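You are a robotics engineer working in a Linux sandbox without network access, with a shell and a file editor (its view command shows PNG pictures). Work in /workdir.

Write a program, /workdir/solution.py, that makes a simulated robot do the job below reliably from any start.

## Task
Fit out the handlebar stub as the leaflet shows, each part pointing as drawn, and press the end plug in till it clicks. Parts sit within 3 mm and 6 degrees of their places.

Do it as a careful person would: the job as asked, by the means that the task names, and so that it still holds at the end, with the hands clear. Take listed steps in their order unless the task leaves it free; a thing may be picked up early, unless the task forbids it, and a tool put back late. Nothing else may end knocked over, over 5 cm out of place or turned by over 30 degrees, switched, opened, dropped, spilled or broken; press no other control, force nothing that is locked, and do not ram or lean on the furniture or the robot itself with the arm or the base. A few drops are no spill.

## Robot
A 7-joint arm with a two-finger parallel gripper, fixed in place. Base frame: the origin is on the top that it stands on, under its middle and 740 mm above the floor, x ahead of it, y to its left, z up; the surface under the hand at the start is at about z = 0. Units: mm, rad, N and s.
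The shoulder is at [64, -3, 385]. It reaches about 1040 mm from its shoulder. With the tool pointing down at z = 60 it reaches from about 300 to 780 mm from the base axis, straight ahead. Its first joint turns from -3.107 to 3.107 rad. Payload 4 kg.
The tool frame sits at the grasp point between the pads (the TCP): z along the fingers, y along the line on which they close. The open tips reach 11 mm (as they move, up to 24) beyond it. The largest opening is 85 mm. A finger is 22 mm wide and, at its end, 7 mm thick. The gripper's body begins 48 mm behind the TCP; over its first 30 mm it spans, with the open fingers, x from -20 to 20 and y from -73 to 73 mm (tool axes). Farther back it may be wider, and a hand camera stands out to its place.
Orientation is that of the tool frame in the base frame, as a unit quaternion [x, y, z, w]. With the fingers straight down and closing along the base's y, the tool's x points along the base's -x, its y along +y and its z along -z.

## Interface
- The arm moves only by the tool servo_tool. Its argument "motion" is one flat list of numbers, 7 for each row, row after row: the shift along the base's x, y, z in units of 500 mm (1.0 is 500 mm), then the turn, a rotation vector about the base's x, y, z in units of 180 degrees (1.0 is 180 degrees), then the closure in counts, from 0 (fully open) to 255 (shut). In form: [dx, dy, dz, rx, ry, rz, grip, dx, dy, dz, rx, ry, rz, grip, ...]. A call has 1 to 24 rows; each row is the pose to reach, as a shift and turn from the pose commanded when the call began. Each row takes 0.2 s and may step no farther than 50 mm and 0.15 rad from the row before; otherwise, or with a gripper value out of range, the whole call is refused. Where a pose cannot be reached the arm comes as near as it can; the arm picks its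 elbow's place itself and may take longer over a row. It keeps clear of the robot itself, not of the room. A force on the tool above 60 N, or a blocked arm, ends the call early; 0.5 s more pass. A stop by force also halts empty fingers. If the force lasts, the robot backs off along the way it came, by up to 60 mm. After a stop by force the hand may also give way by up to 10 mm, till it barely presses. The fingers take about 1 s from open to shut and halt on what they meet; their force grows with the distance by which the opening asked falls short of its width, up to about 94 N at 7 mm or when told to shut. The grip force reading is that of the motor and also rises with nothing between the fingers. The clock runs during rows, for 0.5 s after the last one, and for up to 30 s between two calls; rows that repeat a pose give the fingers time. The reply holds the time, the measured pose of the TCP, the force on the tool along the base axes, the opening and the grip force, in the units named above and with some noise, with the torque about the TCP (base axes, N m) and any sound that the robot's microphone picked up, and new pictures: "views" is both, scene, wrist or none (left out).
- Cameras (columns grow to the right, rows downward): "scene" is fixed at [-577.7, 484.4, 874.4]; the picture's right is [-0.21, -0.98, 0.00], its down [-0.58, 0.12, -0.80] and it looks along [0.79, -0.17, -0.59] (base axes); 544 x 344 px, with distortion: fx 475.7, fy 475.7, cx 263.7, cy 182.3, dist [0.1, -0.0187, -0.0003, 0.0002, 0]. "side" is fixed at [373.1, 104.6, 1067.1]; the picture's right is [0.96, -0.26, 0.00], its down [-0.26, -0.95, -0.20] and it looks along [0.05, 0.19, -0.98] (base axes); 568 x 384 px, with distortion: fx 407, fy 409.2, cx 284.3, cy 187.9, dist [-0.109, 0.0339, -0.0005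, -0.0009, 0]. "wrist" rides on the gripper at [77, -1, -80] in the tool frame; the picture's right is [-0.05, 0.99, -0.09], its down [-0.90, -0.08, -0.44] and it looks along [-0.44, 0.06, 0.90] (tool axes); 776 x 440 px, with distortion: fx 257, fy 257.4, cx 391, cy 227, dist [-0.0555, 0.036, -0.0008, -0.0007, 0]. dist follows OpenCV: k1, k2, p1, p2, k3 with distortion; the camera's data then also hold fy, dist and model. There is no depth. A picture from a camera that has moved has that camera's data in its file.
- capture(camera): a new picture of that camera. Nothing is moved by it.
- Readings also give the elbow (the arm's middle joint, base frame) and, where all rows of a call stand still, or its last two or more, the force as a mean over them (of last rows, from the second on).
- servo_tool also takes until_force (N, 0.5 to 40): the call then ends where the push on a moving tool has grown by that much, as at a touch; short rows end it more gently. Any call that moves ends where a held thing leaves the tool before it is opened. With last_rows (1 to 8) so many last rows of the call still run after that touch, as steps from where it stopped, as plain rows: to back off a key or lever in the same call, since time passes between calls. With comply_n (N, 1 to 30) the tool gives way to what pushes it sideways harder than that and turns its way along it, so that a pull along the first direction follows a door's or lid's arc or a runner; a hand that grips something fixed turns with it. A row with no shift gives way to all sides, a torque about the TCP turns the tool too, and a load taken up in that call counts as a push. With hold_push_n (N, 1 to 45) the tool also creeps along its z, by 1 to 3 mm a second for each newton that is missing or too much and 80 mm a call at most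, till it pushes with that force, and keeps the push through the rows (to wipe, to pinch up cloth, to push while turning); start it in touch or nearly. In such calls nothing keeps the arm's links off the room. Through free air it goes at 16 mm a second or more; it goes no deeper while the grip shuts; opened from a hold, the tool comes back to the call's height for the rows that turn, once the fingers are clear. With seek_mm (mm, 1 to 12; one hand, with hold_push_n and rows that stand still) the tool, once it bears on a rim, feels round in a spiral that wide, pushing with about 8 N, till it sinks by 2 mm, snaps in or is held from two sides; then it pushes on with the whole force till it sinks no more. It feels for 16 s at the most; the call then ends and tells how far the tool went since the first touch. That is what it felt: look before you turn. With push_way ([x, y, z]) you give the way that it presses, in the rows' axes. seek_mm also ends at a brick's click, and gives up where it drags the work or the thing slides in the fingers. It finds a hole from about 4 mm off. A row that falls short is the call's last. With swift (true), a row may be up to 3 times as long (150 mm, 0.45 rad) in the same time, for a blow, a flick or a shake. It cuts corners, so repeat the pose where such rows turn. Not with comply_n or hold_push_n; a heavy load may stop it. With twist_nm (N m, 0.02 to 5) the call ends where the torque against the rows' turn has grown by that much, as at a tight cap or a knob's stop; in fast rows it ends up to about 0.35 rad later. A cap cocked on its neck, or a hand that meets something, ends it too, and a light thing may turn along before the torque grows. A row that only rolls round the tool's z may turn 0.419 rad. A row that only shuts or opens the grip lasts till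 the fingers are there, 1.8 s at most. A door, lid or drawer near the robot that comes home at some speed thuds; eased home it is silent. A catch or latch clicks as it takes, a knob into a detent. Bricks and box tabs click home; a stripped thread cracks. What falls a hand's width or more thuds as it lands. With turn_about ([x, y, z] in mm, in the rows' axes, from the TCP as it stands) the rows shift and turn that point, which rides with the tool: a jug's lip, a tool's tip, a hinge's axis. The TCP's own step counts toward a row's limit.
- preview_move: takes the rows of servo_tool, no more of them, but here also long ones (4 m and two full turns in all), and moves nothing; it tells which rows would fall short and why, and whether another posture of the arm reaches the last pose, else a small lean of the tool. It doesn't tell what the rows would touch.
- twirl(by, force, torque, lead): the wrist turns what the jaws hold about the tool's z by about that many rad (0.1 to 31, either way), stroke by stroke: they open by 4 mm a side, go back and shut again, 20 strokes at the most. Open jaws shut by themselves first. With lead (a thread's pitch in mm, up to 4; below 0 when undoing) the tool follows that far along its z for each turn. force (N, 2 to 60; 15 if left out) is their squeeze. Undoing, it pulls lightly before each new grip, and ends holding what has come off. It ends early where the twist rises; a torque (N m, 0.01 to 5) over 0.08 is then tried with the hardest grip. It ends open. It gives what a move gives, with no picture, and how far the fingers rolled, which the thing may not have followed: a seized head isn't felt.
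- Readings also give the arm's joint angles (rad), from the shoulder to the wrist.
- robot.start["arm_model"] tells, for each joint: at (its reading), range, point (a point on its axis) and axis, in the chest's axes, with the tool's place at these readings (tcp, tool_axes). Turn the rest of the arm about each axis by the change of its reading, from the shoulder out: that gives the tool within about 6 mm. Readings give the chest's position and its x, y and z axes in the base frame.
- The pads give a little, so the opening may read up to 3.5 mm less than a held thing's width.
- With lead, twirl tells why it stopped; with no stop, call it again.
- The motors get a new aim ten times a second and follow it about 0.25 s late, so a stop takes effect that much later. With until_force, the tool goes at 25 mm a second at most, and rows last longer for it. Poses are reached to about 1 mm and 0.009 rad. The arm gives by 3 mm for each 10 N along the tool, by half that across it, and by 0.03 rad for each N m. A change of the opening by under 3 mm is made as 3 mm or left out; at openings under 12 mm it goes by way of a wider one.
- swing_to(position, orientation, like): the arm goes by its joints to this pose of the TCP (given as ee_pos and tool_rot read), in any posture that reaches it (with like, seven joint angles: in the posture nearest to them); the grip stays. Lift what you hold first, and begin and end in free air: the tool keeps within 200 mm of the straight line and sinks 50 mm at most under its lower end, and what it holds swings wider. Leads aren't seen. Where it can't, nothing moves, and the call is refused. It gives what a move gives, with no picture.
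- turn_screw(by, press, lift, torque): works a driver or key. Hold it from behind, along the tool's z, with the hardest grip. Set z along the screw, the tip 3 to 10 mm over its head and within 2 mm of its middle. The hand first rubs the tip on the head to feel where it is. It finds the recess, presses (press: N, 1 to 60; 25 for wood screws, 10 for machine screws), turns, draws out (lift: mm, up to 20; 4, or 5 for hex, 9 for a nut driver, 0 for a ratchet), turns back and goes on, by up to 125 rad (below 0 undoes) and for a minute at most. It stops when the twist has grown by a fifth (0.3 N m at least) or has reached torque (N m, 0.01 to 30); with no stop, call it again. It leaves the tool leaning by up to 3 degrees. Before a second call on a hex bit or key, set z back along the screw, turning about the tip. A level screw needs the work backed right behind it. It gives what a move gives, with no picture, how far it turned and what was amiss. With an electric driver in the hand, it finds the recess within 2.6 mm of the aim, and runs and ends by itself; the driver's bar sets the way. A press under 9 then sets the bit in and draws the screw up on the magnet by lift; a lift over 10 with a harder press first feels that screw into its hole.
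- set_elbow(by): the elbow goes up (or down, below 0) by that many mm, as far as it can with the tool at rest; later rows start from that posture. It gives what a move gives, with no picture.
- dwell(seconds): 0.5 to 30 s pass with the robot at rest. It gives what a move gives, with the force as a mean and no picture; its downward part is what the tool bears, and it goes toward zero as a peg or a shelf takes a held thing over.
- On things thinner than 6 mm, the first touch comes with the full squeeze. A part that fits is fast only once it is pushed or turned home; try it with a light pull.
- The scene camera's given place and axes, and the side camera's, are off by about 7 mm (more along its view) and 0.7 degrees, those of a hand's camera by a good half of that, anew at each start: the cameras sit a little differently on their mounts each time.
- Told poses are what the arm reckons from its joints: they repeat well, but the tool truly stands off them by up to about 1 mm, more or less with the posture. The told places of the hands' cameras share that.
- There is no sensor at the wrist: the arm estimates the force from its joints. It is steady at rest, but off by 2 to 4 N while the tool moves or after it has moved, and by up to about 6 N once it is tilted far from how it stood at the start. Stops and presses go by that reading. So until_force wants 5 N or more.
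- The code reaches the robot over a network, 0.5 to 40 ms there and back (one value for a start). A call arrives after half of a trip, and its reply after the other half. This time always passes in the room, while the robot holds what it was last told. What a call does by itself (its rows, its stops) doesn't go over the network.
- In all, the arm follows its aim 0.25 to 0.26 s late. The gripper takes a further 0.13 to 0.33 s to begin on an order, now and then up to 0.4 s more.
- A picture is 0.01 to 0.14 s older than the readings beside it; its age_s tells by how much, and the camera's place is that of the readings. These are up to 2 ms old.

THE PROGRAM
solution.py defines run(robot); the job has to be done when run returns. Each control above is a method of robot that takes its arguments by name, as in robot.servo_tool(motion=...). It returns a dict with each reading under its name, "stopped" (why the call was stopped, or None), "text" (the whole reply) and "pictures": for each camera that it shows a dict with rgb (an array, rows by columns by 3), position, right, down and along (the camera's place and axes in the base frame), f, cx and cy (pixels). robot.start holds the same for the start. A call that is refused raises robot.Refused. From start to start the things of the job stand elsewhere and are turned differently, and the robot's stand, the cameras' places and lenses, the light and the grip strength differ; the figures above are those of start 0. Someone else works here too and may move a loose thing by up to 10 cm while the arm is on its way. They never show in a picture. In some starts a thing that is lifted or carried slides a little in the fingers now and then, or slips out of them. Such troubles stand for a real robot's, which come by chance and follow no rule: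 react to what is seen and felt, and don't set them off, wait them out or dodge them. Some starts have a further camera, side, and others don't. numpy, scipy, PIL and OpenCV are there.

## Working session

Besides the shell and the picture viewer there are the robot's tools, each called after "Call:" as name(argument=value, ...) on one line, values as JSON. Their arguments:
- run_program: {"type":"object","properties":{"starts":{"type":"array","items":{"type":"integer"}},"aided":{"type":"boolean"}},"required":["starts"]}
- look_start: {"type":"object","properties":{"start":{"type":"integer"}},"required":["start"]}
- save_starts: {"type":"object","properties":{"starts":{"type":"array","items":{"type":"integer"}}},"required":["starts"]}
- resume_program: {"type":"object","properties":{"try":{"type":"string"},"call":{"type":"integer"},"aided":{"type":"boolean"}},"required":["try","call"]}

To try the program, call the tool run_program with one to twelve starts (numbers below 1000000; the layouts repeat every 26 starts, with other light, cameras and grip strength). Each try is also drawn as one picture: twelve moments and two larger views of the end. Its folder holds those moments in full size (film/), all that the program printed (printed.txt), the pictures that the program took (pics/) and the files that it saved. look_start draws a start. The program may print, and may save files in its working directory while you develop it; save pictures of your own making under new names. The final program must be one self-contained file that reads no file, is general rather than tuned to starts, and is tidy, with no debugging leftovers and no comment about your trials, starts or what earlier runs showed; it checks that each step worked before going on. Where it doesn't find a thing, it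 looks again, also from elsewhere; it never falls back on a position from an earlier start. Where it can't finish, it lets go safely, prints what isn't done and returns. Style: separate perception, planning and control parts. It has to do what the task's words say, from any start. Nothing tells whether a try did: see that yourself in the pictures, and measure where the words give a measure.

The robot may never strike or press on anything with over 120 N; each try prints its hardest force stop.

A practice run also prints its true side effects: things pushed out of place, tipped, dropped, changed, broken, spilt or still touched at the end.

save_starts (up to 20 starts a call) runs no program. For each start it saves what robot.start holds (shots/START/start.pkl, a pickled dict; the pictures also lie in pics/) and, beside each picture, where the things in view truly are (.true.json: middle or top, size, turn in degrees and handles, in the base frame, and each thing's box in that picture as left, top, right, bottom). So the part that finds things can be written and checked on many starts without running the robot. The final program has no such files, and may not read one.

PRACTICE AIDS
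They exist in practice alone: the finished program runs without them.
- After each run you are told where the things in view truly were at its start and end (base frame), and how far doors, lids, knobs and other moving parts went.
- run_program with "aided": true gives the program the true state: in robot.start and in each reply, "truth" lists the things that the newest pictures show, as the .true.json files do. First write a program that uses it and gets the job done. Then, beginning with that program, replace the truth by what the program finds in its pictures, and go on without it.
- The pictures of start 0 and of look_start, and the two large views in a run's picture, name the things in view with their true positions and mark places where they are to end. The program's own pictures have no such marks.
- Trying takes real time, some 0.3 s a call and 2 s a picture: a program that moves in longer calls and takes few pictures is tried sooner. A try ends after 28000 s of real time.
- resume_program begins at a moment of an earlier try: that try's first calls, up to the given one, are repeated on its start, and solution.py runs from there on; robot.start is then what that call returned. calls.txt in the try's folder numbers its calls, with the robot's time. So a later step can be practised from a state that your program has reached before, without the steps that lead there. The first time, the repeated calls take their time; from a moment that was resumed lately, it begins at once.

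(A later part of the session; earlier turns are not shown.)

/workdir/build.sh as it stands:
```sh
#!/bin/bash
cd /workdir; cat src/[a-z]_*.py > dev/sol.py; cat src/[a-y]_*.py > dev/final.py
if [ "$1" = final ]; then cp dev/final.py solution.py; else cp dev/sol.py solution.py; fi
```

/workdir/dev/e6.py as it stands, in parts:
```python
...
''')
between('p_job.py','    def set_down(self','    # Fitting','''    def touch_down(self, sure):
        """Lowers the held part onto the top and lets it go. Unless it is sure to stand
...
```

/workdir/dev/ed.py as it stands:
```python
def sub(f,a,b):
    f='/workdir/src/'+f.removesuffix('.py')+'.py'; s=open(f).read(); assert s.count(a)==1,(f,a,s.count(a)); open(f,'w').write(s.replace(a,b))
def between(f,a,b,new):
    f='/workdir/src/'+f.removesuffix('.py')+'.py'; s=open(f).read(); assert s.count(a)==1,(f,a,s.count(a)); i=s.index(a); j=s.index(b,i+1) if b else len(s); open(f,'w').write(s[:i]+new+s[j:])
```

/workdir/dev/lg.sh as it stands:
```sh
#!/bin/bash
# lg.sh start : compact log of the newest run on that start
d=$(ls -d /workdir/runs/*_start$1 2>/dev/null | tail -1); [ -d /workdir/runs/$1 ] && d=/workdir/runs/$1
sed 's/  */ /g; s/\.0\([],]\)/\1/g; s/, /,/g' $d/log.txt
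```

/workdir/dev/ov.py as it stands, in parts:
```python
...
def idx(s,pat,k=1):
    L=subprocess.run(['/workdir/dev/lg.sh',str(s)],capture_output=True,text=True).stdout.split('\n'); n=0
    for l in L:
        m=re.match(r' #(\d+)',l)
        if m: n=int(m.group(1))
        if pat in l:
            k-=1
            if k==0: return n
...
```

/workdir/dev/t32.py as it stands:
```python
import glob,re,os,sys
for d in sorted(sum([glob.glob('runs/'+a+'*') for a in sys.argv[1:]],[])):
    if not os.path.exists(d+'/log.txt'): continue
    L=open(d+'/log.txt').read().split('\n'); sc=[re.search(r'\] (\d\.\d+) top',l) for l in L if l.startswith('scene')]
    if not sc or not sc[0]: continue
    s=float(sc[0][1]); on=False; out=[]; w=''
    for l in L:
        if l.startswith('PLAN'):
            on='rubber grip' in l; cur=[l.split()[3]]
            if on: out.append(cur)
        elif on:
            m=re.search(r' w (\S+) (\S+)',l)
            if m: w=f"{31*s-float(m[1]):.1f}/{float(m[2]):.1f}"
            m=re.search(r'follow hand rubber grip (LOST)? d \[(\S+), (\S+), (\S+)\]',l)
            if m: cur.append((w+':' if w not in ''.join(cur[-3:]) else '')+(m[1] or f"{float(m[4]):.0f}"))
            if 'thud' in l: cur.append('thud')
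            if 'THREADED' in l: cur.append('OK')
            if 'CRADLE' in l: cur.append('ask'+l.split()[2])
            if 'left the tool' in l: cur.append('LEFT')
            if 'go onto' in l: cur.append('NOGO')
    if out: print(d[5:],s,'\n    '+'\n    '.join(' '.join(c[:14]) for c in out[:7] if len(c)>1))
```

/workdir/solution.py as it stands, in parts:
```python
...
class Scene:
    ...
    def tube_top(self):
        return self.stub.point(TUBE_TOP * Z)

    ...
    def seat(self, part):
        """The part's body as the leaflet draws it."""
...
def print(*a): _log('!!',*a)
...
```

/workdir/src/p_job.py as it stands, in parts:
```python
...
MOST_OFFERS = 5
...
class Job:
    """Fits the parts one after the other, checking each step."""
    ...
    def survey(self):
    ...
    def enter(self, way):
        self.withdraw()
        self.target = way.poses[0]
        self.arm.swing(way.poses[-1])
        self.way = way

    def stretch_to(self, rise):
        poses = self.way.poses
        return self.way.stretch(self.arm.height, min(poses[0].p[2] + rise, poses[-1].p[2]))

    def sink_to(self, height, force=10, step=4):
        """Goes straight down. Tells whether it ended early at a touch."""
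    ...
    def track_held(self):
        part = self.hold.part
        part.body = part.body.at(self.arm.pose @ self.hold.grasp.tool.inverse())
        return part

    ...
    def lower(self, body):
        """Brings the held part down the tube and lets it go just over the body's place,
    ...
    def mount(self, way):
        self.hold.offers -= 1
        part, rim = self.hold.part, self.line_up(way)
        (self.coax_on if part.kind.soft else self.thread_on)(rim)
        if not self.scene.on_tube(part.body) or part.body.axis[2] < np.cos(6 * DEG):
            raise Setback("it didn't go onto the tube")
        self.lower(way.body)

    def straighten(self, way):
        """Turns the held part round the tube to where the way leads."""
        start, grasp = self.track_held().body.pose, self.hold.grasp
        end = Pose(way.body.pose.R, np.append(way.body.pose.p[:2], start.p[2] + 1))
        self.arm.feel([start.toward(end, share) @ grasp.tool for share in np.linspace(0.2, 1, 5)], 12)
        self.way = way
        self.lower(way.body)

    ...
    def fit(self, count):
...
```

Call:
run_program(starts=[10,8,19,12], aided=true)

```text
start 10: the program ran to its end; ended at 216 s after 99 calls; force stops 0; side effects: none; picture: runs/038_start10/film.png
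truly, at the start (base frame, mm): gear shifter middle [393.0, 158.0, 3.0], turned 2.0 degrees; brake lever middle [206.0, 405.0, 48.0], turned 97.0 degrees; brass bell middle [670.0, 459.0, 15.0], turned -60.0 degrees; lock ring middle [376.0, 457.0, 1.0], turned -9.0 degrees; rubber grip middle [318.0, 259.0, 44.0], turned -92.0 degrees; lock ring middle [491.0, 414.0, 1.0], turned -39.0 degrees; blue bar end middle [704.0, 301.0, 7.0], turned -62.0 degrees; end plug middle [331.0, 184.0, 7.0], turned 73.0 degrees
truly, at the end (base frame, mm): gear shifter middle [393.0, 158.0, 3.0], turned 2.0 degrees; brake lever middle [206.0, 405.0, 48.0], turned 97.0 degrees; brass bell middle [670.0, 459.0, 15.0], turned -60.0 degrees; lock ring middle [376.0, 457.0, 1.0], turned -9.0 degrees; rubber grip middle [404.0, 302.0, 66.0], turned -151.0 degrees; lock ring middle [491.0, 414.0, 1.0], turned -39.0 degrees; blue bar end middle [704.0, 301.0, 7.0], turned -62.0 degrees; end plug middle [331.0, 184.0, 7.0], turned 73.0 degrees; brass thumb nut middle [116.0, 271.0, 101.0], turned 4.0 degrees; clamping flange middle [116.0, 271.0, 89.0], turned 4.0 degrees; felt wheel middle [116.0, 271.0, 76.0], turned 4.0 degrees; worn wheel middle [116.0, 271.0, 59.0], turned 4.0 degrees; handlebar leaflet middle [496.0, 610.0, 127.0], turned 3.0 degrees; arbor shaft middle [116.0, 271.0, 56.0], turned 4.0 degrees

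start 8: the program ran to its end; ended at 144 s after 68 calls; force stops 0; side effects: none; picture: runs/038_start8/film.png
truly, at the start (base frame, mm): gear shifter middle [571.0, 126.0, 6.0], turned -112.0 degrees; brake lever middle [515.0, 429.0, 53.0], turned 165.0 degrees; brass bell middle [673.0, 349.0, 19.0], turned -68.0 degrees; lock ring middle [409.0, 79.0, 4.0], turned 85.0 degrees; rubber grip middle [394.0, 207.0, 48.0], turned -64.0 degrees; lock ring middle [598.0, 257.0, 4.0], turned 67.0 degrees; blue bar end middle [344.0, 353.0, 11.0], turned -85.0 degrees; end plug middle [697.0, 160.0, 11.0], turned 95.0 degrees; brass thumb nut middle [178.0, 266.0, 102.0], turned -1.0 degrees; clamping flange middle [178.0, 266.0, 90.0], turned -1.0 degrees; felt wheel middle [178.0, 266.0, 78.0], turned -1.0 degrees; worn wheel middle [178.0, 266.0, 61.0], turned -1.0 degrees; handlebar leaflet middle [641.0, 576.0, 132.0], turned -3.0 degrees
truly, at the end (base frame, mm): gear shifter middle [571.0, 126.0, 6.0], turned -112.0 degrees; brake lever middle [515.0, 429.0, 53.0], turned 165.0 degrees; brass bell middle [673.0, 349.0, 19.0], turned -68.0 degrees; lock ring middle [409.0, 79.0, 4.0], turned 85.0 degrees; rubber grip middle [456.0, 272.0, 252.0], turned -73.0 degrees; lock ring middle [598.0, 257.0, 4.0], turned 67.0 degrees; blue bar end middle [344.0, 353.0, 11.0], turned -85.0 degrees; end plug middle [697.0, 160.0, 11.0], turned 95.0 degrees; brass thumb nut middle [178.0, 266.0, 102.0], turned -1.0 degrees; clamping flange middle [178.0, 266.0, 90.0], turned -1.0 degrees; felt wheel middle [178.0, 266.0, 78.0], turned -1.0 degrees; handlebar leaflet middle [641.0, 576.0, 132.0], turned -3.0 degrees; worn wheel middle [178.0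, 266.0, 61.0], turned -1.0 degrees

start 19: the program ran to its end; ended at 133 s after 61 calls; force stops 0; side effects: none; picture: runs/038_start19/film.png
truly, at the start (base frame, mm): gear shifter middle [437.0, 401.0, 2.0], turned 114.0 degrees; brake lever middle [481.0, 177.0, 47.0], turned 28.0 degrees; brass bell middle [684.0, 323.0, 14.0], turned 137.0 degrees; lock ring middle [555.0, 349.0, 0.0], turned 23.0 degrees; rubber grip middle [593.0, 193.0, 42.0], turned 165.0 degrees; lock ring middle [410.0, 151.0, 0.0], turned -179.0 degrees; blue bar end middle [328.0, 271.0, 6.0], turned -134.0 degrees; end plug middle [519.0, 88.0, 6.0], turned -99.0 degrees; brass thumb nut middle [196.0, 236.0, 105.0], turned 3.0 degrees; clamping flange middle [196.0, 236.0, 92.0], turned 3.0 degrees; felt wheel middle [196.0, 236.0, 79.0], turned 3.0 degrees; worn wheel middle [196.0, 236.0, 61.0], turned 3.0 degrees; handlebar leaflet middle [564.0, 570.0, 127.0], turned 2.0 degrees; arbor shaft middle [196.0, 236.0, 58.0], turned 3.0 degrees
truly, at the end (base frame, mm): gear shifter middle [437.0, 401.0, 2.0], turned 114.0 degrees; brake lever middle [481.0, 177.0, 47.0], turned 28.0 degrees; brass bell middle [684.0, 323.0, 14.0], turned 137.0 degrees; lock ring middle [555.0, 349.0, 0.0], turned 23.0 degrees; rubber grip middle [485.0, 262.0, 64.0], turned -162.0 degrees; lock ring middle [410.0, 151.0, 0.0], turned -179.0 degrees; blue bar end middle [328.0, 271.0, 6.0], turned -134.0 degrees; end plug middle [519.0, 88.0, 6.0], turned -99.0 degrees; brass thumb nut middle [196.0, 236.0, 105.0], turned 3.0 degrees; clamping flange middle [196.0, 236.0, 92.0], turned 3.0 degrees; felt wheel middle [196.0, 236.0, 79.0], turned 3.0 degrees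; worn wheel middle [196.0, 236.0, 61.0], turned 3.0 degrees; handlebar leaflet middle [564.0, 570.0, 127.0], turned 2.0 degrees

start 12: the program ran to its end; ended at 213 s after 94 calls; force stops 0; side effects: none; picture: runs/038_start12/film.png
truly, at the start (base frame, mm): gear shifter middle [615.0, 605.0, 1.0], turned 19.0 degrees; brake lever middle [449.0, 388.0, 50.0], turned -21.0 degrees; brass bell middle [572.0, 503.0, 15.0], turned -42.0 degrees; lock ring middle [506.0, 677.0, -1.0], turned -19.0 degrees; rubber grip middle [260.0, 515.0, 45.0], turned 11.0 degrees; lock ring middle [360.0, 597.0, -1.0], turned -178.0 degrees; blue bar end middle [288.0, 331.0, 6.0], turned -41.0 degrees; end plug middle [563.0, 371.0, 6.0], turned 165.0 degrees; arbor leaflet middle [-100.0, 443.0, 136.0], turned 43.0 degrees; brass thumb nut middle [204.0, 289.0, 113.0], turned 43.0 degrees; clamping flange middle [204.0, 289.0, 99.0], turned 43.0 degrees; felt wheel middle [204.0, 289.0, 85.0], turned 43.0 degrees; worn wheel middle [204.0, 289.0, 65.0], turned 43.0 degrees
truly, at the end (base frame, mm): gear shifter middle [615.0, 605.0, 1.0], turned 19.0 degrees; brake lever middle [449.0, 388.0, 50.0], turned -21.0 degrees; brass bell middle [572.0, 503.0, 15.0], turned -42.0 degrees; lock ring middle [506.0, 677.0, -1.0], turned -19.0 degrees; rubber grip middle [410.0, 493.0, 69.0], turned 72.0 degrees; lock ring middle [360.0, 597.0, -1.0], turned -178.0 degrees; blue bar end middle [288.0, 331.0, 6.0], turned -41.0 degrees; end plug middle [563.0, 371.0, 6.0], turned 165.0 degrees; brass thumb nut middle [204.0, 289.0, 113.0], turned 43.0 degrees; clamping flange middle [204.0, 289.0, 99.0], turned 43.0 degrees; felt wheel middle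 [204.0, 289.0, 85.0], turned 43.0 degrees; worn wheel middle [204.0, 289.0, 65.0], turned 43.0 degrees; handlebar leaflet middle [297.0, 808.0, 136.0], turned 43.0 degrees
```

```bash
cd /workdir && python dev/t32.py 038; for s in 8 10; do dev/lg.sh $s | awk '/ rim /{g=1} g' | grep -v "tube \[" | head -52| cut -c1-170; echo; done
```

```text
038_start10 1.0 
    stub thud LEFT
    stub LEFT 4.5/2.7:-0 4.5/3.3:-0 1.8/1.0:-3 0.5/6.5:-2 0.5/6.2:-3 0.2/25.8:0
038_start12 1.076 
    stub LEFT LEFT
    stub 3.4/8.2:-0 3.4/8.9:0 -0.2/28.9:-0 -0.2/29.3:-0 -0
038_start19 0.988 
    stub 5.0/2.9:8 5.0/1.8:3 LEFT 1.4/5.3:-4 -0 1.0/5.2:0 0.6/32.9:-0
038_start8 1.019 
    stub 4.0/3.3:0 4.0/3.5:0 2.1/0.0:-5 2.1/0.1:-5 -1
 rim 302.4 end [467.3,271.1,167.8]
 #47 105s servo 7r [0,0,-5] 9 -> [467.6,271.1,301.8] F [-2,-3,-1] w 27.6 3.0 
 #48 107s servo 8r [0,0,-2.5] -> [467.3,271.1,298.9] F [-2,-2,2] w 27.6 3.2 
 #49 109s servo 3r [0,0,0] -> [467.3,271,298.8] F [-1,-2,0] w 25.6 4.9 
 #50 111s servo 8r [0,0,-3.2] -> [467.3,271.7,295.8] F [-2,-2,0] w 29.5 0.0 
 #51 112s servo 1r [0,0,0] -> [467.3,271.5,295.8] F [-2,-3,0] w 29.5 0.0 PIC 
 follow hand rubber grip d [-0.4,0.7,-4.7] rot [-0.3,5.9,0] sup 0.22>0.46 | err [6.2,-0.6,2.8] yaw 0.0 tilt 6/14
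 #52 115s servo 12r [9.1,-0.3,-0.5] -> [476.7,270.6,295.5] F [-1,-2,1] w 29.5 0.1 
 #53 117s servo 8r [0,0,-3.2] -> [476.7,270.2,291.7] F [-1,-2,1] w 29.5 0.1 
 #54 118s servo 1r [0,0,0] -> [476.2,270.7,291.9] F [-2,-2,0] w 29.5 0.1 PIC 
 follow hand rubber grip d [-0.5,-0.8,-4.9] rot [0.4,4.1,-0.1] sup 0.26>0.49 | err [7.6,-0.8,4.4] yaw 0.0 tilt 4/15
 #55 121s servo 9r [6.1,0.3,-0.9] -> [482.7,270.8,291.2] F [-0,-2,1] w 29.5 0.0 
 #56 123s servo 8r [0,0,-3.2] -> [482.7,270.7,287.5] F [-2,-3,-0] w 29.5 0.1 
 #57 124s servo 1r [0,0,0] -> [482.6,270.7,287.8] F [-2,-3,-0] w 29.5 0.0 PIC 
 follow hand rubber grip d [0,-0.3,-0.6] rot [-0.5,12.2,0.1] sup 0.32>0.66 | err [1.3,-0.1,0.8] yaw 0.0 tilt 12/15
 #58 129s servo 24r [17.2,-1.2,-5] -> [499.6,269.4,282.9] F [-2,-3,-1] w 29.5 0.0 
 #59 130s servo 3r [0,0,0] -> [499.6,269.4,282.8] F [-2,-3,-1] w 26.5 0.0 
 #60 131s servo 3r [0,0,0] -> [499.6,269.4,282.8] F [-2,-3,-1] w 23.2 0.1 
 #61 133s servo 3r [0,0,0] -> [499.5,269.4,282.7] F [-2,-3,-1] w 18.3 0.1 
 #62 134s servo 3r [0,0,0] -> [499.5,269.4,282.7] F [-2,-3,-1] w 13.2 0.1 
!! it slipped out of the fingers
 #63 136s servo 3r [0,0,0] -> [499.5,269.4,282.6] F [-2,-3,-1] w 26.5 0.1 
 #64 137s servo 3r [0,0,0] -> [499.5,269.4,282.6] F [-1,-3,-1] w 23.2 0.1 
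 #65 138s servo 3r [0,0,0] -> [499.5,269.4,282.5] F [-1,-3,-1] w 18.3 0.0 
 #66 140s servo 3r [0,0,0] -> [499.5,269.4,282.5] F [-1,-3,-1] w 13.2 0.0 
 #67 142s servo 3r [0,0,0] -> [499.5,269.4,282.4] F [-1,-3,-1] w 40.5 0.1 
 #68 144s servo 7r [-0.1,-0.4,89.5] -> [499.6,269.8,372.4] F [-2,-3,-1] w 40.5 0.1 
MB 496 cpu 29

 rim 294.4 end [404.7,302.5,162.3]
 #83 184s servo 7r [0,0,-5] 9 -> [404.8,302.7,294.8] F [-1,-0,2] w 26.5 2.9 
 #84 186s servo 8r [0,0,-2.5] -> [404.9,302.7,291.7] F [-0,-1,0] w 26.5 3.2 
 #85 188s servo 3r [0,0,0] -> [404.9,302.7,291.7] F [-0,-1,0] w 24.5 5.0 
 #86 190s servo 8r [0,0,-3.2] -> [405.1,302,287.8] F [-1,-1,-1] w 29.2 1.2 
 #87 190s servo 1r [0,0,0] -> [405.1,302.6,287.9] F [-1,-1,-1] w 29.2 1.0 PIC 
 follow hand rubber grip d [-1.4,-0.3,-3.1] rot [0.1,-1,-0] sup 0.46>0.73 | err [-2,0.6,-3.2] yaw 0.0 tilt 1/2
 #88 193s servo 8r [0,0,-3.2] -> [404.8,302.4,285] F [-0,-2,2] w 30.5 6.0 
 #89 194s servo 1r [0,0,0] -> [404.7,302.4,284.7] F [0,-2,1] w 30.5 6.5 PIC 
 follow hand rubber grip d [0.1,0.2,-2] rot [-0.1,-2.1,-0] sup 0.54>0.72 | err [-1.6,0.5,-2.5] yaw 0.0 tilt 3/4
 #90 196s servo 7r [-4.7,-0.4,-0] -> [399.9,302,284.3] F [1,-2,0] w 30.5 6.5 
 #91 198s servo 8r [0,0,-3.2] -> [399.6,302,281.8] F [1,-2,0] w 30.5 6.6 
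 #92 199s servo 1r [0,0,0] -> [399.7,302,281.7] F [0,-2,0] w 30.5 6.2 PIC 
 follow hand rubber grip d [0.8,0,-2.8] rot [-0.1,0.3,-0] sup 0.54>0.73 | err [-1.1,0.5,-1.5] yaw 0.0 tilt 0/0
 #93 201s servo 3r [0,0,0] -> [400,302.2,281.5] F [0,-2,0] w 30.8 25.8 
 #94 203s servo 8r [0,0,-5.8] 9 -> [400,302.3,275.9] F [0,-2,1] w 30.8 25.2 
 #95 204s servo 1r [0,0,0] -> [400.1,302.3,276.1] F [-0,-1,1] w 30.8 25.8 PIC 
 follow hand rubber grip d [0.1,0.1,0.1] rot [-0,-0,-0] sup 0.68>0.69 | err [-0.7,0.8,-1.2] yaw 0.0 tilt 0/0
 #96 210s servo 24r [0,0,-94.5] 12 -> [400.1,301.9,181.2] F [0,-1,-0] w 30.8 25.8 
 #97 211s servo 6r [0,0,-23.6] 12 -> [400.1,301.9,157.7] F [0,-1,-1] w 30.8 25.5 
 #98 213s servo 3r [0,0,0] -> [400.1,301.9,157.7] F [0,-1,-1] w 40.0 0.1 
 #99 216s servo 15r [0.1,-0.2,207] -> [400.3,302,364.9] F [-1,-1,0] w 40.0 0.0 
MB 484 cpu 31
```

```bash
cd /workdir && python - <<'E'
import sys; sys.path.insert(0,'/workdir/dev')
from ed import *
sub('p_job.py','''        """Turns the held part round the tube to where the way leads."""
        start, grasp = self.track_held().body.pose, self.hold.grasp
''','''        """Turns the held part round the tube to where the way leads. A soft one that only
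        hung on the tube's end is put on anew."""
        start, grasp = self.track_held().body.pose, self.hold.grasp
''')
sub('p_job.py','''        self.way = way
        self.lower(way.body)
''','''        self.way = way
        if self.hold.part.kind.soft and start.p[2] > self.scene.tube_top[2] - 10:
            self.hold.offers = MOST_OFFERS
            self.mount(way)
        else:
            self.lower(way.body)
''')
E
cat > dev/x_grip.py <<'E'

def _only(self):
    self.survey(); sc=self.scene
    for p in sc.parts[:4]: sc.stack.append(p); p.body=sc.seat(p)
    chk=self.check_stack
    self.check_stack=lambda:chk() if len(sc.stack)==5 else None
    try: self.fit(5)
    except Setback as e: print(e)
Job.run=_only
E
./build.sh; cat dev/x_grip.py >> solution.py; echo "LIGHT_SQUEEZES=(-0.8,1.6,1.2,1.4)" >> solution.py
```

```text
(no output)
```

Call:
run_program(starts=[10,8,9,18], aided=true)

```text
start 10: the program ran to its end; ended at 267 s after 125 calls; force stops 0; side effects: none; picture: runs/039_start10/film.png
truly, at the start (base frame, mm): gear shifter middle [393.0, 158.0, 3.0], turned 2.0 degrees; brake lever middle [206.0, 405.0, 48.0], turned 97.0 degrees; brass bell middle [670.0, 459.0, 15.0], turned -60.0 degrees; lock ring middle [376.0, 457.0, 1.0], turned -9.0 degrees; rubber grip middle [318.0, 259.0, 44.0], turned -92.0 degrees; lock ring middle [491.0, 414.0, 1.0], turned -39.0 degrees; blue bar end middle [704.0, 301.0, 7.0], turned -62.0 degrees; end plug middle [331.0, 184.0, 7.0], turned 73.0 degrees
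truly, at the end (base frame, mm): gear shifter middle [393.0, 158.0, 3.0], turned 2.0 degrees; brake lever middle [206.0, 405.0, 48.0], turned 97.0 degrees; brass bell middle [670.0, 459.0, 15.0], turned -60.0 degrees; lock ring middle [376.0, 457.0, 1.0], turned -9.0 degrees; rubber grip middle [404.0, 302.0, 66.0], turned 22.0 degrees; lock ring middle [491.0, 414.0, 1.0], turned -39.0 degrees; blue bar end middle [704.0, 301.0, 7.0], turned -62.0 degrees; end plug middle [331.0, 184.0, 7.0], turned 73.0 degrees; brass thumb nut middle [116.0, 271.0, 101.0], turned 4.0 degrees; clamping flange middle [116.0, 271.0, 89.0], turned 4.0 degrees; felt wheel middle [116.0, 271.0, 76.0], turned 4.0 degrees; worn wheel middle [116.0, 271.0, 59.0], turned 4.0 degrees

start 8: the program ran to its end; ended at 1655 s after 594 calls; force stops 0; side effects: none; picture: runs/039_start8/film.png
truly, at the start (base frame, mm): gear shifter middle [571.0, 126.0, 6.0], turned -112.0 degrees; brake lever middle [515.0, 429.0, 53.0], turned 165.0 degrees; brass bell middle [673.0, 349.0, 19.0], turned -68.0 degrees; lock ring middle [409.0, 79.0, 4.0], turned 85.0 degrees; rubber grip middle [394.0, 207.0, 48.0], turned -64.0 degrees; lock ring middle [598.0, 257.0, 4.0], turned 67.0 degrees; blue bar end middle [344.0, 353.0, 11.0], turned -85.0 degrees; end plug middle [697.0, 160.0, 11.0], turned 95.0 degrees; brass thumb nut middle [178.0, 266.0, 102.0], turned -1.0 degrees; clamping flange middle [178.0, 266.0, 90.0], turned -1.0 degrees; felt wheel middle [178.0, 266.0, 78.0], turned -1.0 degrees; worn wheel middle [178.0, 266.0, 61.0], turned -1.0 degrees; handlebar leaflet middle [641.0, 576.0, 132.0], turned -3.0 degrees
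truly, at the end (base frame, mm): gear shifter middle [571.0, 126.0, 6.0], turned -112.0 degrees; brake lever middle [514.0, 429.0, 53.0], turned 163.0 degrees; brass bell middle [675.0, 345.0, 19.0], turned -77.0 degrees; lock ring middle [409.0, 79.0, 4.0], turned 85.0 degrees; rubber grip middle [468.0, 271.0, 70.0], turned 41.0 degrees; lock ring middle [598.0, 257.0, 4.0], turned 67.0 degrees; blue bar end middle [344.0, 353.0, 11.0], turned -85.0 degrees; end plug middle [697.0, 160.0, 11.0], turned 95.0 degrees

start 9: the program ran to its end; ended at 1232 s after 453 calls; force stops 0; side effects: none; picture: runs/039_start9/film.png
truly, at the start (base frame, mm): gear shifter middle [670.0, 9.0, -2.0], turned -61.0 degrees; brake lever middle [633.0, 224.0, 40.0], turned 163.0 degrees; brass bell middle [593.0, 85.0, 10.0], turned 94.0 degrees; lock ring middle [805.0, 149.0, -4.0], turned 159.0 degrees; rubber grip middle [436.0, 208.0, 36.0], turned 177.0 degrees; lock ring middle [375.0, 252.0, -4.0], turned -128.0 degrees; blue bar end middle [497.0, 290.0, 3.0], turned 49.0 degrees; end plug middle [377.0, 116.0, 2.0], turned -33.0 degrees
truly, at the end (base frame, mm): gear shifter middle [670.0, 9.0, -2.0], turned -61.0 degrees; brake lever middle [633.0, 224.0, 40.0], turned 163.0 degrees; brass bell middle [593.0, 85.0, 10.0], turned 94.0 degrees; lock ring middle [805.0, 149.0, -4.0], turned 159.0 degrees; rubber grip middle [492.0, 183.0, 56.0], turned -103.0 degrees; lock ring middle [375.0, 252.0, -4.0], turned -128.0 degrees; blue bar end middle [497.0, 290.0, 3.0], turned 49.0 degrees; end plug middle [377.0, 116.0, 2.0], turned -33.0 degrees

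start 18: the program ran to its end; ended at 1285 s after 446 calls; force stops 0; side effects: none; picture: runs/039_start18/film.png
truly, at the start (base frame, mm): gear shifter middle [429.0, 142.0, -3.0], turned 25.0 degrees; brake lever middle [662.0, 149.0, 42.0], turned 164.0 degrees; brass bell middle [537.0, 269.0, 10.0], turned 21.0 degrees; lock ring middle [704.0, 386.0, -4.0], turned 11.0 degrees; rubber grip middle [342.0, 249.0, 37.0], turned 107.0 degrees; lock ring middle [338.0, 328.0, -4.0], turned -78.0 degrees; blue bar end middle [800.0, 218.0, 2.0], turned -53.0 degrees; end plug middle [296.0, 67.0, 2.0], turned 56.0 degrees; brass thumb nut middle [169.0, 229.0, 103.0], turned 2.0 degrees; clamping flange middle [169.0, 229.0, 89.0], turned 2.0 degrees; felt wheel middle [169.0, 229.0, 76.0], turned 2.0 degrees
truly, at the end (base frame, mm): gear shifter middle [429.0, 142.0, -3.0], turned 25.0 degrees; brake lever middle [662.0, 149.0, 42.0], turned 164.0 degrees; brass bell middle [537.0, 269.0, 10.0], turned 21.0 degrees; lock ring middle [704.0, 386.0, -4.0], turned 11.0 degrees; rubber grip middle [459.0, 248.0, 58.0], turned 147.0 degrees; lock ring middle [338.0, 328.0, -4.0], turned -78.0 degrees; blue bar end middle [800.0, 218.0, 2.0], turned -53.0 degrees; end plug middle [296.0, 67.0, 2.0], turned 56.0 degrees
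```

```bash
cd /workdir && python dev/t32.py 039; for s in 10 8 9 18; do echo == $s; dev/lg.sh $s | grep -E '^!!|^PLAN|^STR|thud|stub rubber|locate rubber' | head -16| cut -c1-200; done
```

```text
039_start10 1.001 
    stub LEFT 4.5/2.5:0 4.5/2.8:0 -1.0/0.1:-2 -1.0/0.0:-3 -2
    stub 0.2/24.3:-0 0.2/23.8:-0 0.2/23.1:-0 0.5/22.0:5 0.5/22.3:0
039_start18 0.966 
    stub 4.3/1.3:18 4.3/1.7:5
    stub LEFT
== 10
 locate rubber grip [317.9,258.7,-7.6] yaw -118.2 up [-0,-0,1] 0.77 2.6s | err [-0.1,-0.3,-3.2] yaw 0.0 tilt 0/0
PLAN rubber grip stub [((0,0,82),0,0,0) open 49 n2 c0.00 at [318,259,-5] tilt 0] [((0,0,82),0,0,0) open 40 n2 c0.20 at [404,303,69] tilt 0] 0.3s
!! Step 5,rubber grip: it slipped out of the fingers.
 follow stub rubber grip LOST d [0,0,0] rot [0,0,0] sup 0.02>0.02 off 0.0 -0.0 merit 0.00 | err [-6,-0.5,-128] yaw 0.0 tilt 0/7
 locate on stub rubber grip [403.9,302.4,196.7] yaw 2.3 up [-0.13,-0,0.99] 0.9s | err [-0,-0.1,-0.7] yaw 0.0 tilt 7/7
STRAIGHTEN rubber grip
PLAN rubber grip stub [((0,0,82),0,0,0) open 40 n2 c0.20 at [404,302,197] tilt 7] [((0,0,82),0,0,0) open 40 n2 c0.20 at [404,303,69] tilt 0] 0.0s
 follow stub rubber grip d [-0,0,-0] rot [-0.1,-0.1,0] sup 0.84>0.85 off 127.7 -1.7 merit 0.74 | err [-0.1,0,-0.7] yaw 0.0 tilt 7/7
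 follow stub rubber grip d [-0,0,-0] rot [0,-0,-0] sup 0.85>0.85 off 127.7 -1.7 merit 0.75 | err [-0.1,0,-0.7] yaw 0.0 tilt 7/7
 follow stub rubber grip d [-0,-0,-0.1] rot [0.1,-0,-0] sup 0.80>0.82 off 127.6 -1.7 merit 0.77 | err [-0.2,-0.1,-0.7] yaw 0.0 tilt 7/7
 follow stub rubber grip d [-0.1,-0,-0.1] rot [-0,0.1,0] sup 0.80>0.81 off 127.6 -1.7 merit 0.77 | err [-0.2,-0.1,-0.8] yaw 0.0 tilt 7/7
 follow stub rubber grip LOST d [0,0,0] rot [0,0,0] sup 0.25>0.25 off 0.0 -0.0 merit 0.26 | err [0,0.5,51] yaw 0.0 tilt 0/0
== 8
 locate rubber grip [393.2,207,-4.1] yaw -65.2 up [-0,0,1] 0.82 4.8s | err [-0.8,-0,-2.8] yaw 0.0 tilt 0/0
PLAN rubber grip stub [((0,0,82),0,0,0) open 50 n2 c0.00 at [393,207,-2] tilt 0] [((0,0,82),0,0,0) open 41 n2 c0.20 at [468,271,73] tilt 0] 0.3s
 #49 110s servo 8r [0,0,-3.2] -> [471.2,270.2,297.9] F [-0,-2,0] w 32.3 0.1 thud 
!! Step 5,rubber grip: it isn't in the fingers as it was taken.
 follow stub rubber grip LOST d [0,0,0] rot [0,0,0] sup 0.01>0.01 off 0.0 0.0 merit 0.00 | err [-129.3,-191.9,107.2] yaw 0.0 tilt 0/90
 locate on stub rubber grip None 1.0s 
 locate rubber grip None None 10.3s 
 locate rubber grip None None 11.1s 
 locate rubber grip None None 12.0s 
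 locate rubber grip None None 12.1s 
 locate rubber grip [547.7,464.3,13.2] yaw 179.5 up [1,-0,0.01] 0.45 4.9s | err [-0.3,0.4,-1.3] yaw 0.0 tilt 89/90
PLAN NONE 1.7s
PLAN NONE 1.5s
!! Step 5,rubber grip: the hand has no way to it.
 locate rubber grip None None 11.6s 
 locate rubber grip None None 10.1s 
== 9
 locate rubber grip [435.1,208.9,-7.9] yaw 170.8 up [-0,0,1] 0.69 3.6s | err [-0.9,0.9,-0] yaw 0.0 tilt 0/0
PLAN rubber grip stub [((0,0,82),0,0,0) open 46 n2 c0.41 at [435,209,-8] tilt 0] [((0,0,82),0,0,0) open 37 n2 c0.20 at [491,184,60] tilt 0] 2.9s
!! Step 5,rubber grip: it slipped out of the fingers.
 follow stub rubber grip LOST d [0,0,0] rot [0,0,0] sup 0.08>0.08 off 0.0 -0.0 merit 0.00 | err [-5.5,1,-117.7] yaw 0.0 tilt 0/7
 locate on stub rubber grip [491.5,183.7,178.2] yaw -1.6 up [-0.12,0,0.99] 0.8s | err [-0.1,0.4,0.6] yaw 0.0 tilt 7/7
STRAIGHTEN rubber grip
PLAN rubber grip stub [((0,0,82),0,0,0) open 37 n2 c0.20 at [492,184,178] tilt 7] [((0,0,82),0,0,0) open 37 n2 c0.20 at [491,184,60] tilt 0] 0.0s
 follow stub rubber grip d [-0.1,0,0] rot [0,-0.2,-0] sup 0.82>0.83 off 118.7 -0.4 merit 0.78 | err [-0.4,0.3,0.7] yaw 0.0 tilt 7/7
 follow stub rubber grip d [-0,0,-0] rot [0,-0,-0] sup 0.83>0.84 off 118.7 -0.4 merit 0.77 | err [-0.4,0.3,0.6] yaw 0.0 tilt 7/7
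 follow stub rubber grip d [-0,0,-0] rot [-0,-0,0] sup 0.81>0.82 off 118.7 -0.4 merit 0.79 | err [-0.5,0.4,0.7] yaw 0.0 tilt 7/7
 follow stub rubber grip d [-0,-0,-0] rot [0,0,-0] sup 0.76>0.78 off 118.6 -0.4 merit 0.79 | err [-0.5,0.3,0.6] yaw 0.0 tilt 7/7
 follow stub rubber grip d [-0,-0,-0] rot [0,-0.1,-0] sup 0.29>0.29 off -0.0 -0.0 merit 0.16 | err [-0.6,1,47.3] yaw 0.0 tilt 0/0
 locate on stub rubber grip None 0.9s 
 locate rubber grip None None 9.2s 
 locate rubber grip None None 11.1s 
 locate rubber grip None None 10.7s 
== 18
 locate rubber grip [341.4,248.6,-11.7] yaw -57.6 up [-0,-0,1] 0.79 3.4s | err [-0.6,-0.4,-2.1] yaw 0.0 tilt 0/0
PLAN rubber grip stub [((0,0,82),0,0,0) open 48 n2 c0.00 at [342,249,-11] tilt 0] [((0,0,82),0,0,0) open 39 n2 c0.20 at [458,247,61] tilt 0] 0.3s
!! Step 5,rubber grip: it slipped out of the fingers.
 follow stub rubber grip LOST d [0,0,0] rot [0,0,0] sup 0.04>0.04 off 0.0 0.0 merit 0.00 | err [-4.8,-0.7,-122.7] yaw 0.0 tilt 0/5
 locate on stub rubber grip [458.2,247.4,183.9] yaw 4.6 up [-0.09,0,1] 0.8s | err [-0.8,-0.5,0.1] yaw 0.0 tilt 5/5
STRAIGHTEN rubber grip
PLAN rubber grip stub [((0,0,82),0,0,0) open 39 n2 c0.20 at [458,247,184] tilt 5] [((0,0,82),0,0,0) open 39 n2 c0.20 at [458,247,61] tilt 0] 0.0s
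 follow stub rubber grip d [-0.1,0,-0] rot [-0.1,-0.1,0] sup 0.82>0.83 off 123.0 2.6 merit 0.81 | err [-0.9,-0.4,0.1] yaw 0.0 tilt 5/5
 follow stub rubber grip d [-0,-0,-0] rot [-0,-0,0] sup 0.83>0.84 off 123.0 2.6 merit 0.82 | err [-1,-0.4,0.1] yaw 0.0 tilt 5/5
 follow stub rubber grip d [-0.1,0,-0.1] rot [-0,-0,0] sup 0.80>0.81 off 122.9 2.6 merit 0.82 | err [-1.1,-0.4,0] yaw 0.0 tilt 5/5
 follow stub rubber grip d [-0.1,-0.1,-0.1] rot [0,0,-0] sup 0.74>0.75 off 122.8 2.6 merit 0.82 | err [-1.1,-0.5,-0.1] yaw 0.0 tilt 5/5
!! Step 5,rubber grip: it slipped out of the fingers.
 follow stub rubber grip d [0,-0,-0] rot [0,-0,0] sup 0.29>0.28 off -0.0 -0.0 merit 0.10 | err [-0.8,-0.7,49.3] yaw 0.0 tilt 0/0
 locate on stub rubber grip None 0.9s 
 locate rubber grip None None 10.6s 
 locate rubber grip None None 11.3s Traceback (most recent call last):
  File "/workdir/dev/t32.py", line 9, in <module>
    on='rubber grip' in l; cur=[l.split()[3]]
                                ~~~~~~~~~^^^
IndexError: list index out of range
```

```bash
cd /workdir && ./build.sh && cat dev/sm.py | head -50; du -sh runs; df -h . | tail -1
```

```text
"""sm.py run... : one-paragraph summary per try"""
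import sys,re,glob,os
for r in sys.argv[1:]:
  for d in (sorted(glob.glob(f'/workdir/runs/*_start{r}'))[-1:] if r.isdigit() else sorted(glob.glob(f'/workdir/runs/{r}*'),key=lambda d:int(d.split('start')[1]))):
    out=[]; last={}
    for l in open(d+'/log.txt'):
        l=l.strip()
        if l.startswith('PLAN'):
            m=re.match(r'PLAN (?:\w+ )?(\w+) (stub|SHIFT|DRAG) \[(?:\(\(.*?\), (-?\d+))?',l); out.append((m[1]+{'SHIFT':'>','DRAG':' DRAG ','stub':':'}[m[2]]+(m[3] or 'tip')) if m else 'NOPLAN')
        elif l.startswith('!!'): out.append('!'+' '.join(l[3:].split(': ')[-1].split()[:3]).replace('it ',''))
        elif l.startswith('MB'): out.append(l)
        elif l.startswith('STRAI'): out.append('STRAIGHTEN')
        elif 'REFUSED' in l: out.append('REF')
        elif l.startswith('locate') and 'None' in l: out.append('none')
        elif l.startswith('#'):
            for k in('thud','snap'):
                if k in l: out.append(k)
            if re.search(r'3r \[0.0, 0.0, 0.0\] \d+ 4 ',l.replace('-0.0','0.0')): out.append('seek')
        elif l.startswith('follow stub'):
            m=re.search(r'stub (?:\w+ )?(\w+) +(LOST)? d.*off (\S+) (\S+) merit (\S+)(.*yaw (\S+))?',l); last[m[1]]=f"{m[3]}/{m[4]}"+(f"({m[7]})" if m[7] and m[7]!='0.0' else '')+f"/{m[5]}"+(m[2] or '')
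    print(os.path.basename(d),', '.join(out[:60]),'|',' '.join(f'{k} {v}' for k,v in last.items()))
9.4G	runs
/dev/vda        252G   11G   71G  14% /
```

Call:
run_program(starts=[22,23,24,25], aided=true)

```text
start 22: the program ran to its end; ended at 855 s after 361 calls; force stops 0; side effects: none; picture: runs/040_start22/film.png
truly, at the start (base frame, mm): gear shifter middle [648.0, 197.0, -3.0], turned -42.0 degrees; brake lever middle [636.0, -39.0, 40.0], turned 163.0 degrees; brass bell middle [644.0, 278.0, 9.0], turned 163.0 degrees; lock ring middle [341.0, 155.0, -5.0], turned 111.0 degrees; rubber grip middle [432.0, 309.0, 36.0], turned 26.0 degrees; lock ring middle [648.0, 124.0, -5.0], turned 33.0 degrees; blue bar end middle [440.0, 94.0, 2.0], turned 122.0 degrees; end plug middle [379.0, 269.0, 2.0], turned -163.0 degrees; brass thumb nut middle [214.0, 208.0, 101.0], turned -6.0 degrees; clamping flange middle [214.0, 208.0, 88.0], turned -6.0 degrees; felt wheel middle [214.0, 208.0, 74.0], turned -6.0 degrees; worn wheel middle [214.0, 208.0, 56.0], turned -6.0 degrees; arbor shaft middle [214.0, 208.0, 53.0], turned -6.0 degrees
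truly, at the end (base frame, mm): gear shifter middle [477.0, 192.0, 18.0], turned -4.0 degrees; brake lever middle [524.0, 187.0, 75.0], turned -7.0 degrees; brass bell middle [503.0, 178.0, 59.0], turned -7.0 degrees; lock ring middle [504.0, 190.0, 157.0], turned 3.0 degrees; rubber grip middle [504.0, 190.0, 106.0], turned -140.0 degrees; lock ring middle [504.0, 190.0, 56.0], turned -81.0 degrees; blue bar end middle [547.0, 185.0, 172.0], turned -7.0 degrees; end plug middle [504.0, 190.0, 183.0], turned -94.0 degrees; brass thumb nut middle [214.0, 208.0, 101.0], turned -6.0 degrees; clamping flange middle [214.0, 208.0, 88.0], turned -6.0 degrees; felt wheel middle [214.0, 208.0, 74.0], turned -6.0 degrees; worn wheel middle [214.0, 208.0, 56.0], turned -6.0 degrees; handlebar leaflet middle [729.0, 449.0, 116.0], turned 1.0 degrees

start 23: the program ran to its end; ended at 1121 s after 397 calls; force stops 0; side effects: stub lever on the floor; picture: runs/040_start23/film.png
truly, at the start (base frame, mm): gear shifter middle [636.0, 398.0, 5.0], turned -4.0 degrees; brake lever middle [514.0, 174.0, 51.0], turned -85.0 degrees; brass bell middle [463.0, 462.0, 18.0], turned -55.0 degrees; lock ring middle [382.0, 396.0, 3.0], turned -177.0 degrees; rubber grip middle [298.0, 393.0, 46.0], turned 113.0 degrees; lock ring middle [313.0, 188.0, 3.0], turned 150.0 degrees; blue bar end middle [599.0, 248.0, 10.0], turned -102.0 degrees; end plug middle [488.0, 294.0, 10.0], turned 139.0 degrees; brass thumb nut middle [141.0, 263.0, 103.0], turned 2.0 degrees; clamping flange middle [141.0, 263.0, 90.0], turned 2.0 degrees; felt wheel middle [141.0, 263.0, 78.0], turned 2.0 degrees; worn wheel middle [141.0, 263.0, 61.0], turned 2.0 degrees;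 arbor shaft middle [141.0, 263.0, 58.0], turned 2.0 degrees
truly, at the end (base frame, mm): gear shifter middle [401.0, 282.0, 27.0], turned 2.0 degrees; brake lever middle [654.0, 169.0, -730.0], turned -110.0 degrees; brass bell middle [463.0, 462.0, 18.0], turned -55.0 degrees; lock ring middle [382.0, 396.0, 3.0], turned -177.0 degrees; rubber grip middle [298.0, 393.0, 46.0], turned 113.0 degrees; lock ring middle [313.0, 188.0, 3.0], turned 150.0 degrees; blue bar end middle [599.0, 248.0, 10.0], turned -102.0 degrees; end plug middle [488.0, 294.0, 10.0], turned 139.0 degrees

start 24: the program ran to its end; ended at 2369 s after 985 calls; force stops 0; side effects: stub grip was dropped, not set down; picture: runs/040_start24/film.png
truly, at the start (base frame, mm): gear shifter middle [640.0, 256.0, 3.0], turned 123.0 degrees; brake lever middle [354.0, 311.0, 52.0], turned 141.0 degrees; brass bell middle [762.0, 280.0, 17.0], turned -48.0 degrees; lock ring middle [568.0, 283.0, 1.0], turned 11.0 degrees; rubber grip middle [636.0, 192.0, 47.0], turned 0.0 degrees; lock ring middle [741.0, 183.0, 1.0], turned -127.0 degrees; blue bar end middle [446.0, 329.0, 9.0], turned -107.0 degrees; end plug middle [415.0, 225.0, 8.0], turned -45.0 degrees; brass thumb nut middle [219.0, 216.0, 100.0], turned -4.0 degrees; clamping flange middle [219.0, 216.0, 88.0], turned -4.0 degrees; felt wheel middle [219.0, 216.0, 75.0], turned -4.0 degrees
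truly, at the end (base frame, mm): gear shifter middle [479.0, 210.0, 27.0], turned -3.0 degrees; brake lever middle [531.0, 207.0, 91.0], turned -1.0 degrees; brass bell middle [509.0, 194.0, 73.0], turned -2.0 degrees; lock ring middle [509.0, 208.0, 183.0], turned -36.0 degrees; rubber grip middle [509.0, 208.0, 127.0], turned -1.0 degrees; lock ring middle [509.0, 208.0, 70.0], turned 72.0 degrees; blue bar end middle [558.0, 204.0, 201.0], turned -5.0 degrees; end plug middle [510.0, 208.0, 213.0], turned -168.0 degrees; brass thumb nut middle [219.0, 216.0, 100.0], turned -4.0 degrees; clamping flange middle [219.0, 216.0, 88.0], turned -4.0 degrees; felt wheel middle [219.0, 216.0, 75.0], turned -4.0 degrees; worn wheel middle [219.0, 216.0, 58.0], turned -4.0 degrees; handlebar leaflet middle [592.0, 503.0, 121.0], turned -4.0 degrees

start 25: the program ran to its end; ended at 961 s after 412 calls; force stops 0; side effects: none; picture: runs/040_start25/film.png
truly, at the start (base frame, mm): gear shifter middle [558.0, 367.0, 6.0], turned -151.0 degrees; brake lever middle [202.0, 390.0, 50.0], turned 147.0 degrees; brass bell middle [549.0, 245.0, 19.0], turned 57.0 degrees; lock ring middle [369.0, 387.0, 4.0], turned 76.0 degrees; rubber grip middle [316.0, 166.0, 46.0], turned 84.0 degrees; lock ring middle [414.0, 291.0, 4.0], turned -122.0 degrees; blue bar end middle [510.0, 128.0, 11.0], turned -3.0 degrees; end plug middle [269.0, 435.0, 11.0], turned -35.0 degrees
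truly, at the end (base frame, mm): gear shifter middle [292.0, 281.0, 28.0], turned 3.0 degrees; brake lever middle [339.0, 282.0, 85.0], turned 2.0 degrees; brass bell middle [320.0, 269.0, 69.0], turned 2.0 degrees; lock ring middle [319.0, 282.0, 67.0], turned -160.0 degrees; rubber grip middle [319.0, 282.0, 118.0], turned -164.0 degrees; lock ring middle [319.0, 282.0, 169.0], turned -120.0 degrees; blue bar end middle [364.0, 283.0, 185.0], turned 1.0 degrees; end plug middle [319.0, 282.0, 196.0], turned -64.0 degrees; brass thumb nut middle [30.0, 263.0, 113.0], turned 2.0 degrees; clamping flange middle [30.0, 263.0, 100.0], turned 2.0 degrees; felt wheel middle [30.0, 263.0, 86.0], turned 2.0 degrees; worn wheel middle [30.0, 263.0, 67.0], turned 2.0 degrees; arbor shaft middle [30.0, 263.0, 64.0], turned 2.0 degrees; handlebar leaflet middle [456.0, 605.0, 139.0], turned 2.0 degrees
```

```bash
cd /workdir && python dev/sm.py 040_; dev/lg.sh 23 | awk '/^PLAN brake/{f=1} f' | head -26 | cut -c1-200
```

```text
040_start22 shifter:25, lever:-10, bell:40, ring:45, grip:0, ring:0, end:0, plug:0, snap, !All parts are, MB 497 cpu 102 | shifter 0.0/2.3(0.6)/0.50 lever -0.0/-2.3(-1.0)/0.50 bell 0.1/-1.5(-0.2)/0.53 ring 0.1/0.0/0.55 grip 0.0/0.0/0.63 end 0.8/-1.2(0.2)/0.66 plug 1.1/0.0/0.71
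040_start23 shifter:25, !the hand met, shifter DRAG 0, !things aren't where, shifter DRAG 0, shifter:25, lever:-10, !slipped out, lever:-10, thud, !slipped out, thud, none, none, NOPLAN, NOPLAN, !the hand has, REF, REF, none, none, none, NOPLAN, NOPLAN, !the hand has, none, none, none, none, none, none, none, !wasn't found., !too many tries, !the brake lever, MB 653 cpu 269 | shifter -0.1/0.1(0.4)/0.62
040_start24 shifter>-5, shifter:25, seek, lever:-10, bell>-10, bell:45, ring:45, STRAIGHTEN, bell:40, grip:0, thud, !isn't in, none, grip>tip, grip:0, thud, !isn't in, none, STRAIGHTEN, lever:-10, STRAIGHTEN, bell:45, STRAIGHTEN, bell:45, grip>tip, !the hand didn't, !slid in, grip:5, !isn't in, thud, none, STRAIGHTEN, bell:45, grip>tip, grip:0, thud, !isn't in, none, grip>tip, !slid in, grip>tip, REF, grip:0, !isn't in, STRAIGHTEN, bell:45, ring:0, end:-10, plug:0, snap, !All parts are, MB 563 cpu 253 | shifter 0.2/0.1(-0.4)/0.56 lever 0.1/1.5(-0.9)/0.50 bell 0.0/1.2(-0.3)/0.55 ring 0.1/-0.0/0.60 grip 0.0/-0.0/0.62 end 1.0/-1.5/0.57 plug 1.7/0.0/0.78
040_start25 shifter DRAG 0, shifter:25, !things aren't where, shifter:25, lever:-5, bell:45, ring:45, grip:0, ring:25, end:0, plug:0, snap, !All parts are, MB 496 cpu 111 | shifter 0.1/1.2(0.1)/0.51 lever 0.1/-0.5(-0.7)/0.52 bell 0.1/-1.6(-1.7)/0.48 ring 0.0/-0.0/0.62 grip 0.0/0.0/0.57 end 0.6/-0.8/0.62 plug 3.4/-0.0/0.76
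PLAN brake lever stub [((53,0,90),-10,180,0) open 28 n2 c0.00 at [512,195,-2] tilt 0] [((53,0,90),-10,180,0) open 19 n2 c0.20 at [429,283,34] tilt 0] 0.3s
 #113 291s swing -> [488.9,199.8,333.8] F [-2,1,-1] w 85.2 0.1 
 #114 294s swing -> [499.1,180,355] F [-4,-0,-1] w 85.2 0.0 
 #115 296s swing -> [508.1,159.8,369.5] F [-2,0,-0] w 85.2 0.0 
 #116 299s swing -> [516.3,139.7,378.7] F [-2,2,-1] w 85.2 0.1 
 #117 301s servo 3r [0,0,0] -> [516.3,139.7,378.8] F [-2,1,-1] w 28.0 0.1 
 #118 303s servo 5r [0,0,-77.2] -> [516.1,139.6,301.1] F [-1,0,1] w 28.0 0.0 
 #119 303s servo 1r [0,0,0] -> [516.1,139.3,301.9] F [-1,-0,1] w 28.0 0.0 PIC 
 follow top brake lever d [0,0.3,0] rot [0,0,0] sup 0.75>0.77 | err [-2.4,0.7,-0.4] yaw 0.1 tilt 0/0
 #120 305s servo 5r [0.1,0.3,-100] -> [516.4,139.8,201.9] F [-2,1,0] w 28.0 0.1 
 #121 306s servo 1r [0,0,0] -> [516.4,139.8,201.7] F [-2,1,-0] w 28.0 0.1 PIC 
 follow top brake lever d [0.1,0,0.1] rot [0,0,-0] sup 0.74>0.74 | err [-2.3,0.7,-0.3] yaw 0.1 tilt 0/0
 #122 310s servo 15r [0.1,0,-59.9] 10 -> [516.4,140,141] F [-0,2,1] w 28.0 0.1 
 #123 311s servo 1r [0,0,0] -> [516.6,139.9,141.3] F [-0,1,2] w 28.0 0.0 PIC 
 follow top brake lever d [-0,0,0.5] rot [0,0,0] sup 0.70>0.71 | err [-2.4,0.8,0.1] yaw 0.1 tilt 0/0
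 #124 314s servo 10r [-0,0,-39.5] 10 -> [516.5,140.1,101.6] F [-1,-0,0] w 28.0 0.1 
 #125 315s servo 1r [0,0,0] -> [516.7,140.1,102.1] F [-1,-1,0] w 28.0 0.1 PIC 
 follow top brake lever d [-0,0.1,0.9] rot [0,0,-0] sup 0.65>0.68 | err [-2.4,0.9,1] yaw 0.1 tilt 0/0
 #126 317s servo 3r [0,0,0] -> [516.7,140.2,102] F [-1,-0,0] w 10.4 40.7 
 #127 320s servo 20r [0.1,0.2,278.1] -> [516.7,140.1,236.7] F [-2,1,-2] w 2.0 0.1 stopped in row 11: the held thing left the tool; the commanded pose is now the measured one 
!! Step 2,brake lever: it slipped out of the fingers.
 forget brake lever
 #128 321s servo 3r [0,0,0] -> [516.7,140.1,236.7] F [-1,1,-2] w 28.0 0.0 
 #129 324s servo 10r [0,0,143.5] -> [516.4,140.4,380.3] F [-2,1,-2] w 28.0 0.0 
 #130 326s servo 3r [0,0,0] -> [516.3,140.1,379.9] F [-2,1,-2] w 85.2 0.0 
 #131 328s swing -> [439.2,222.6,347] F [-1,1,1] w 85.2 0.2 
```

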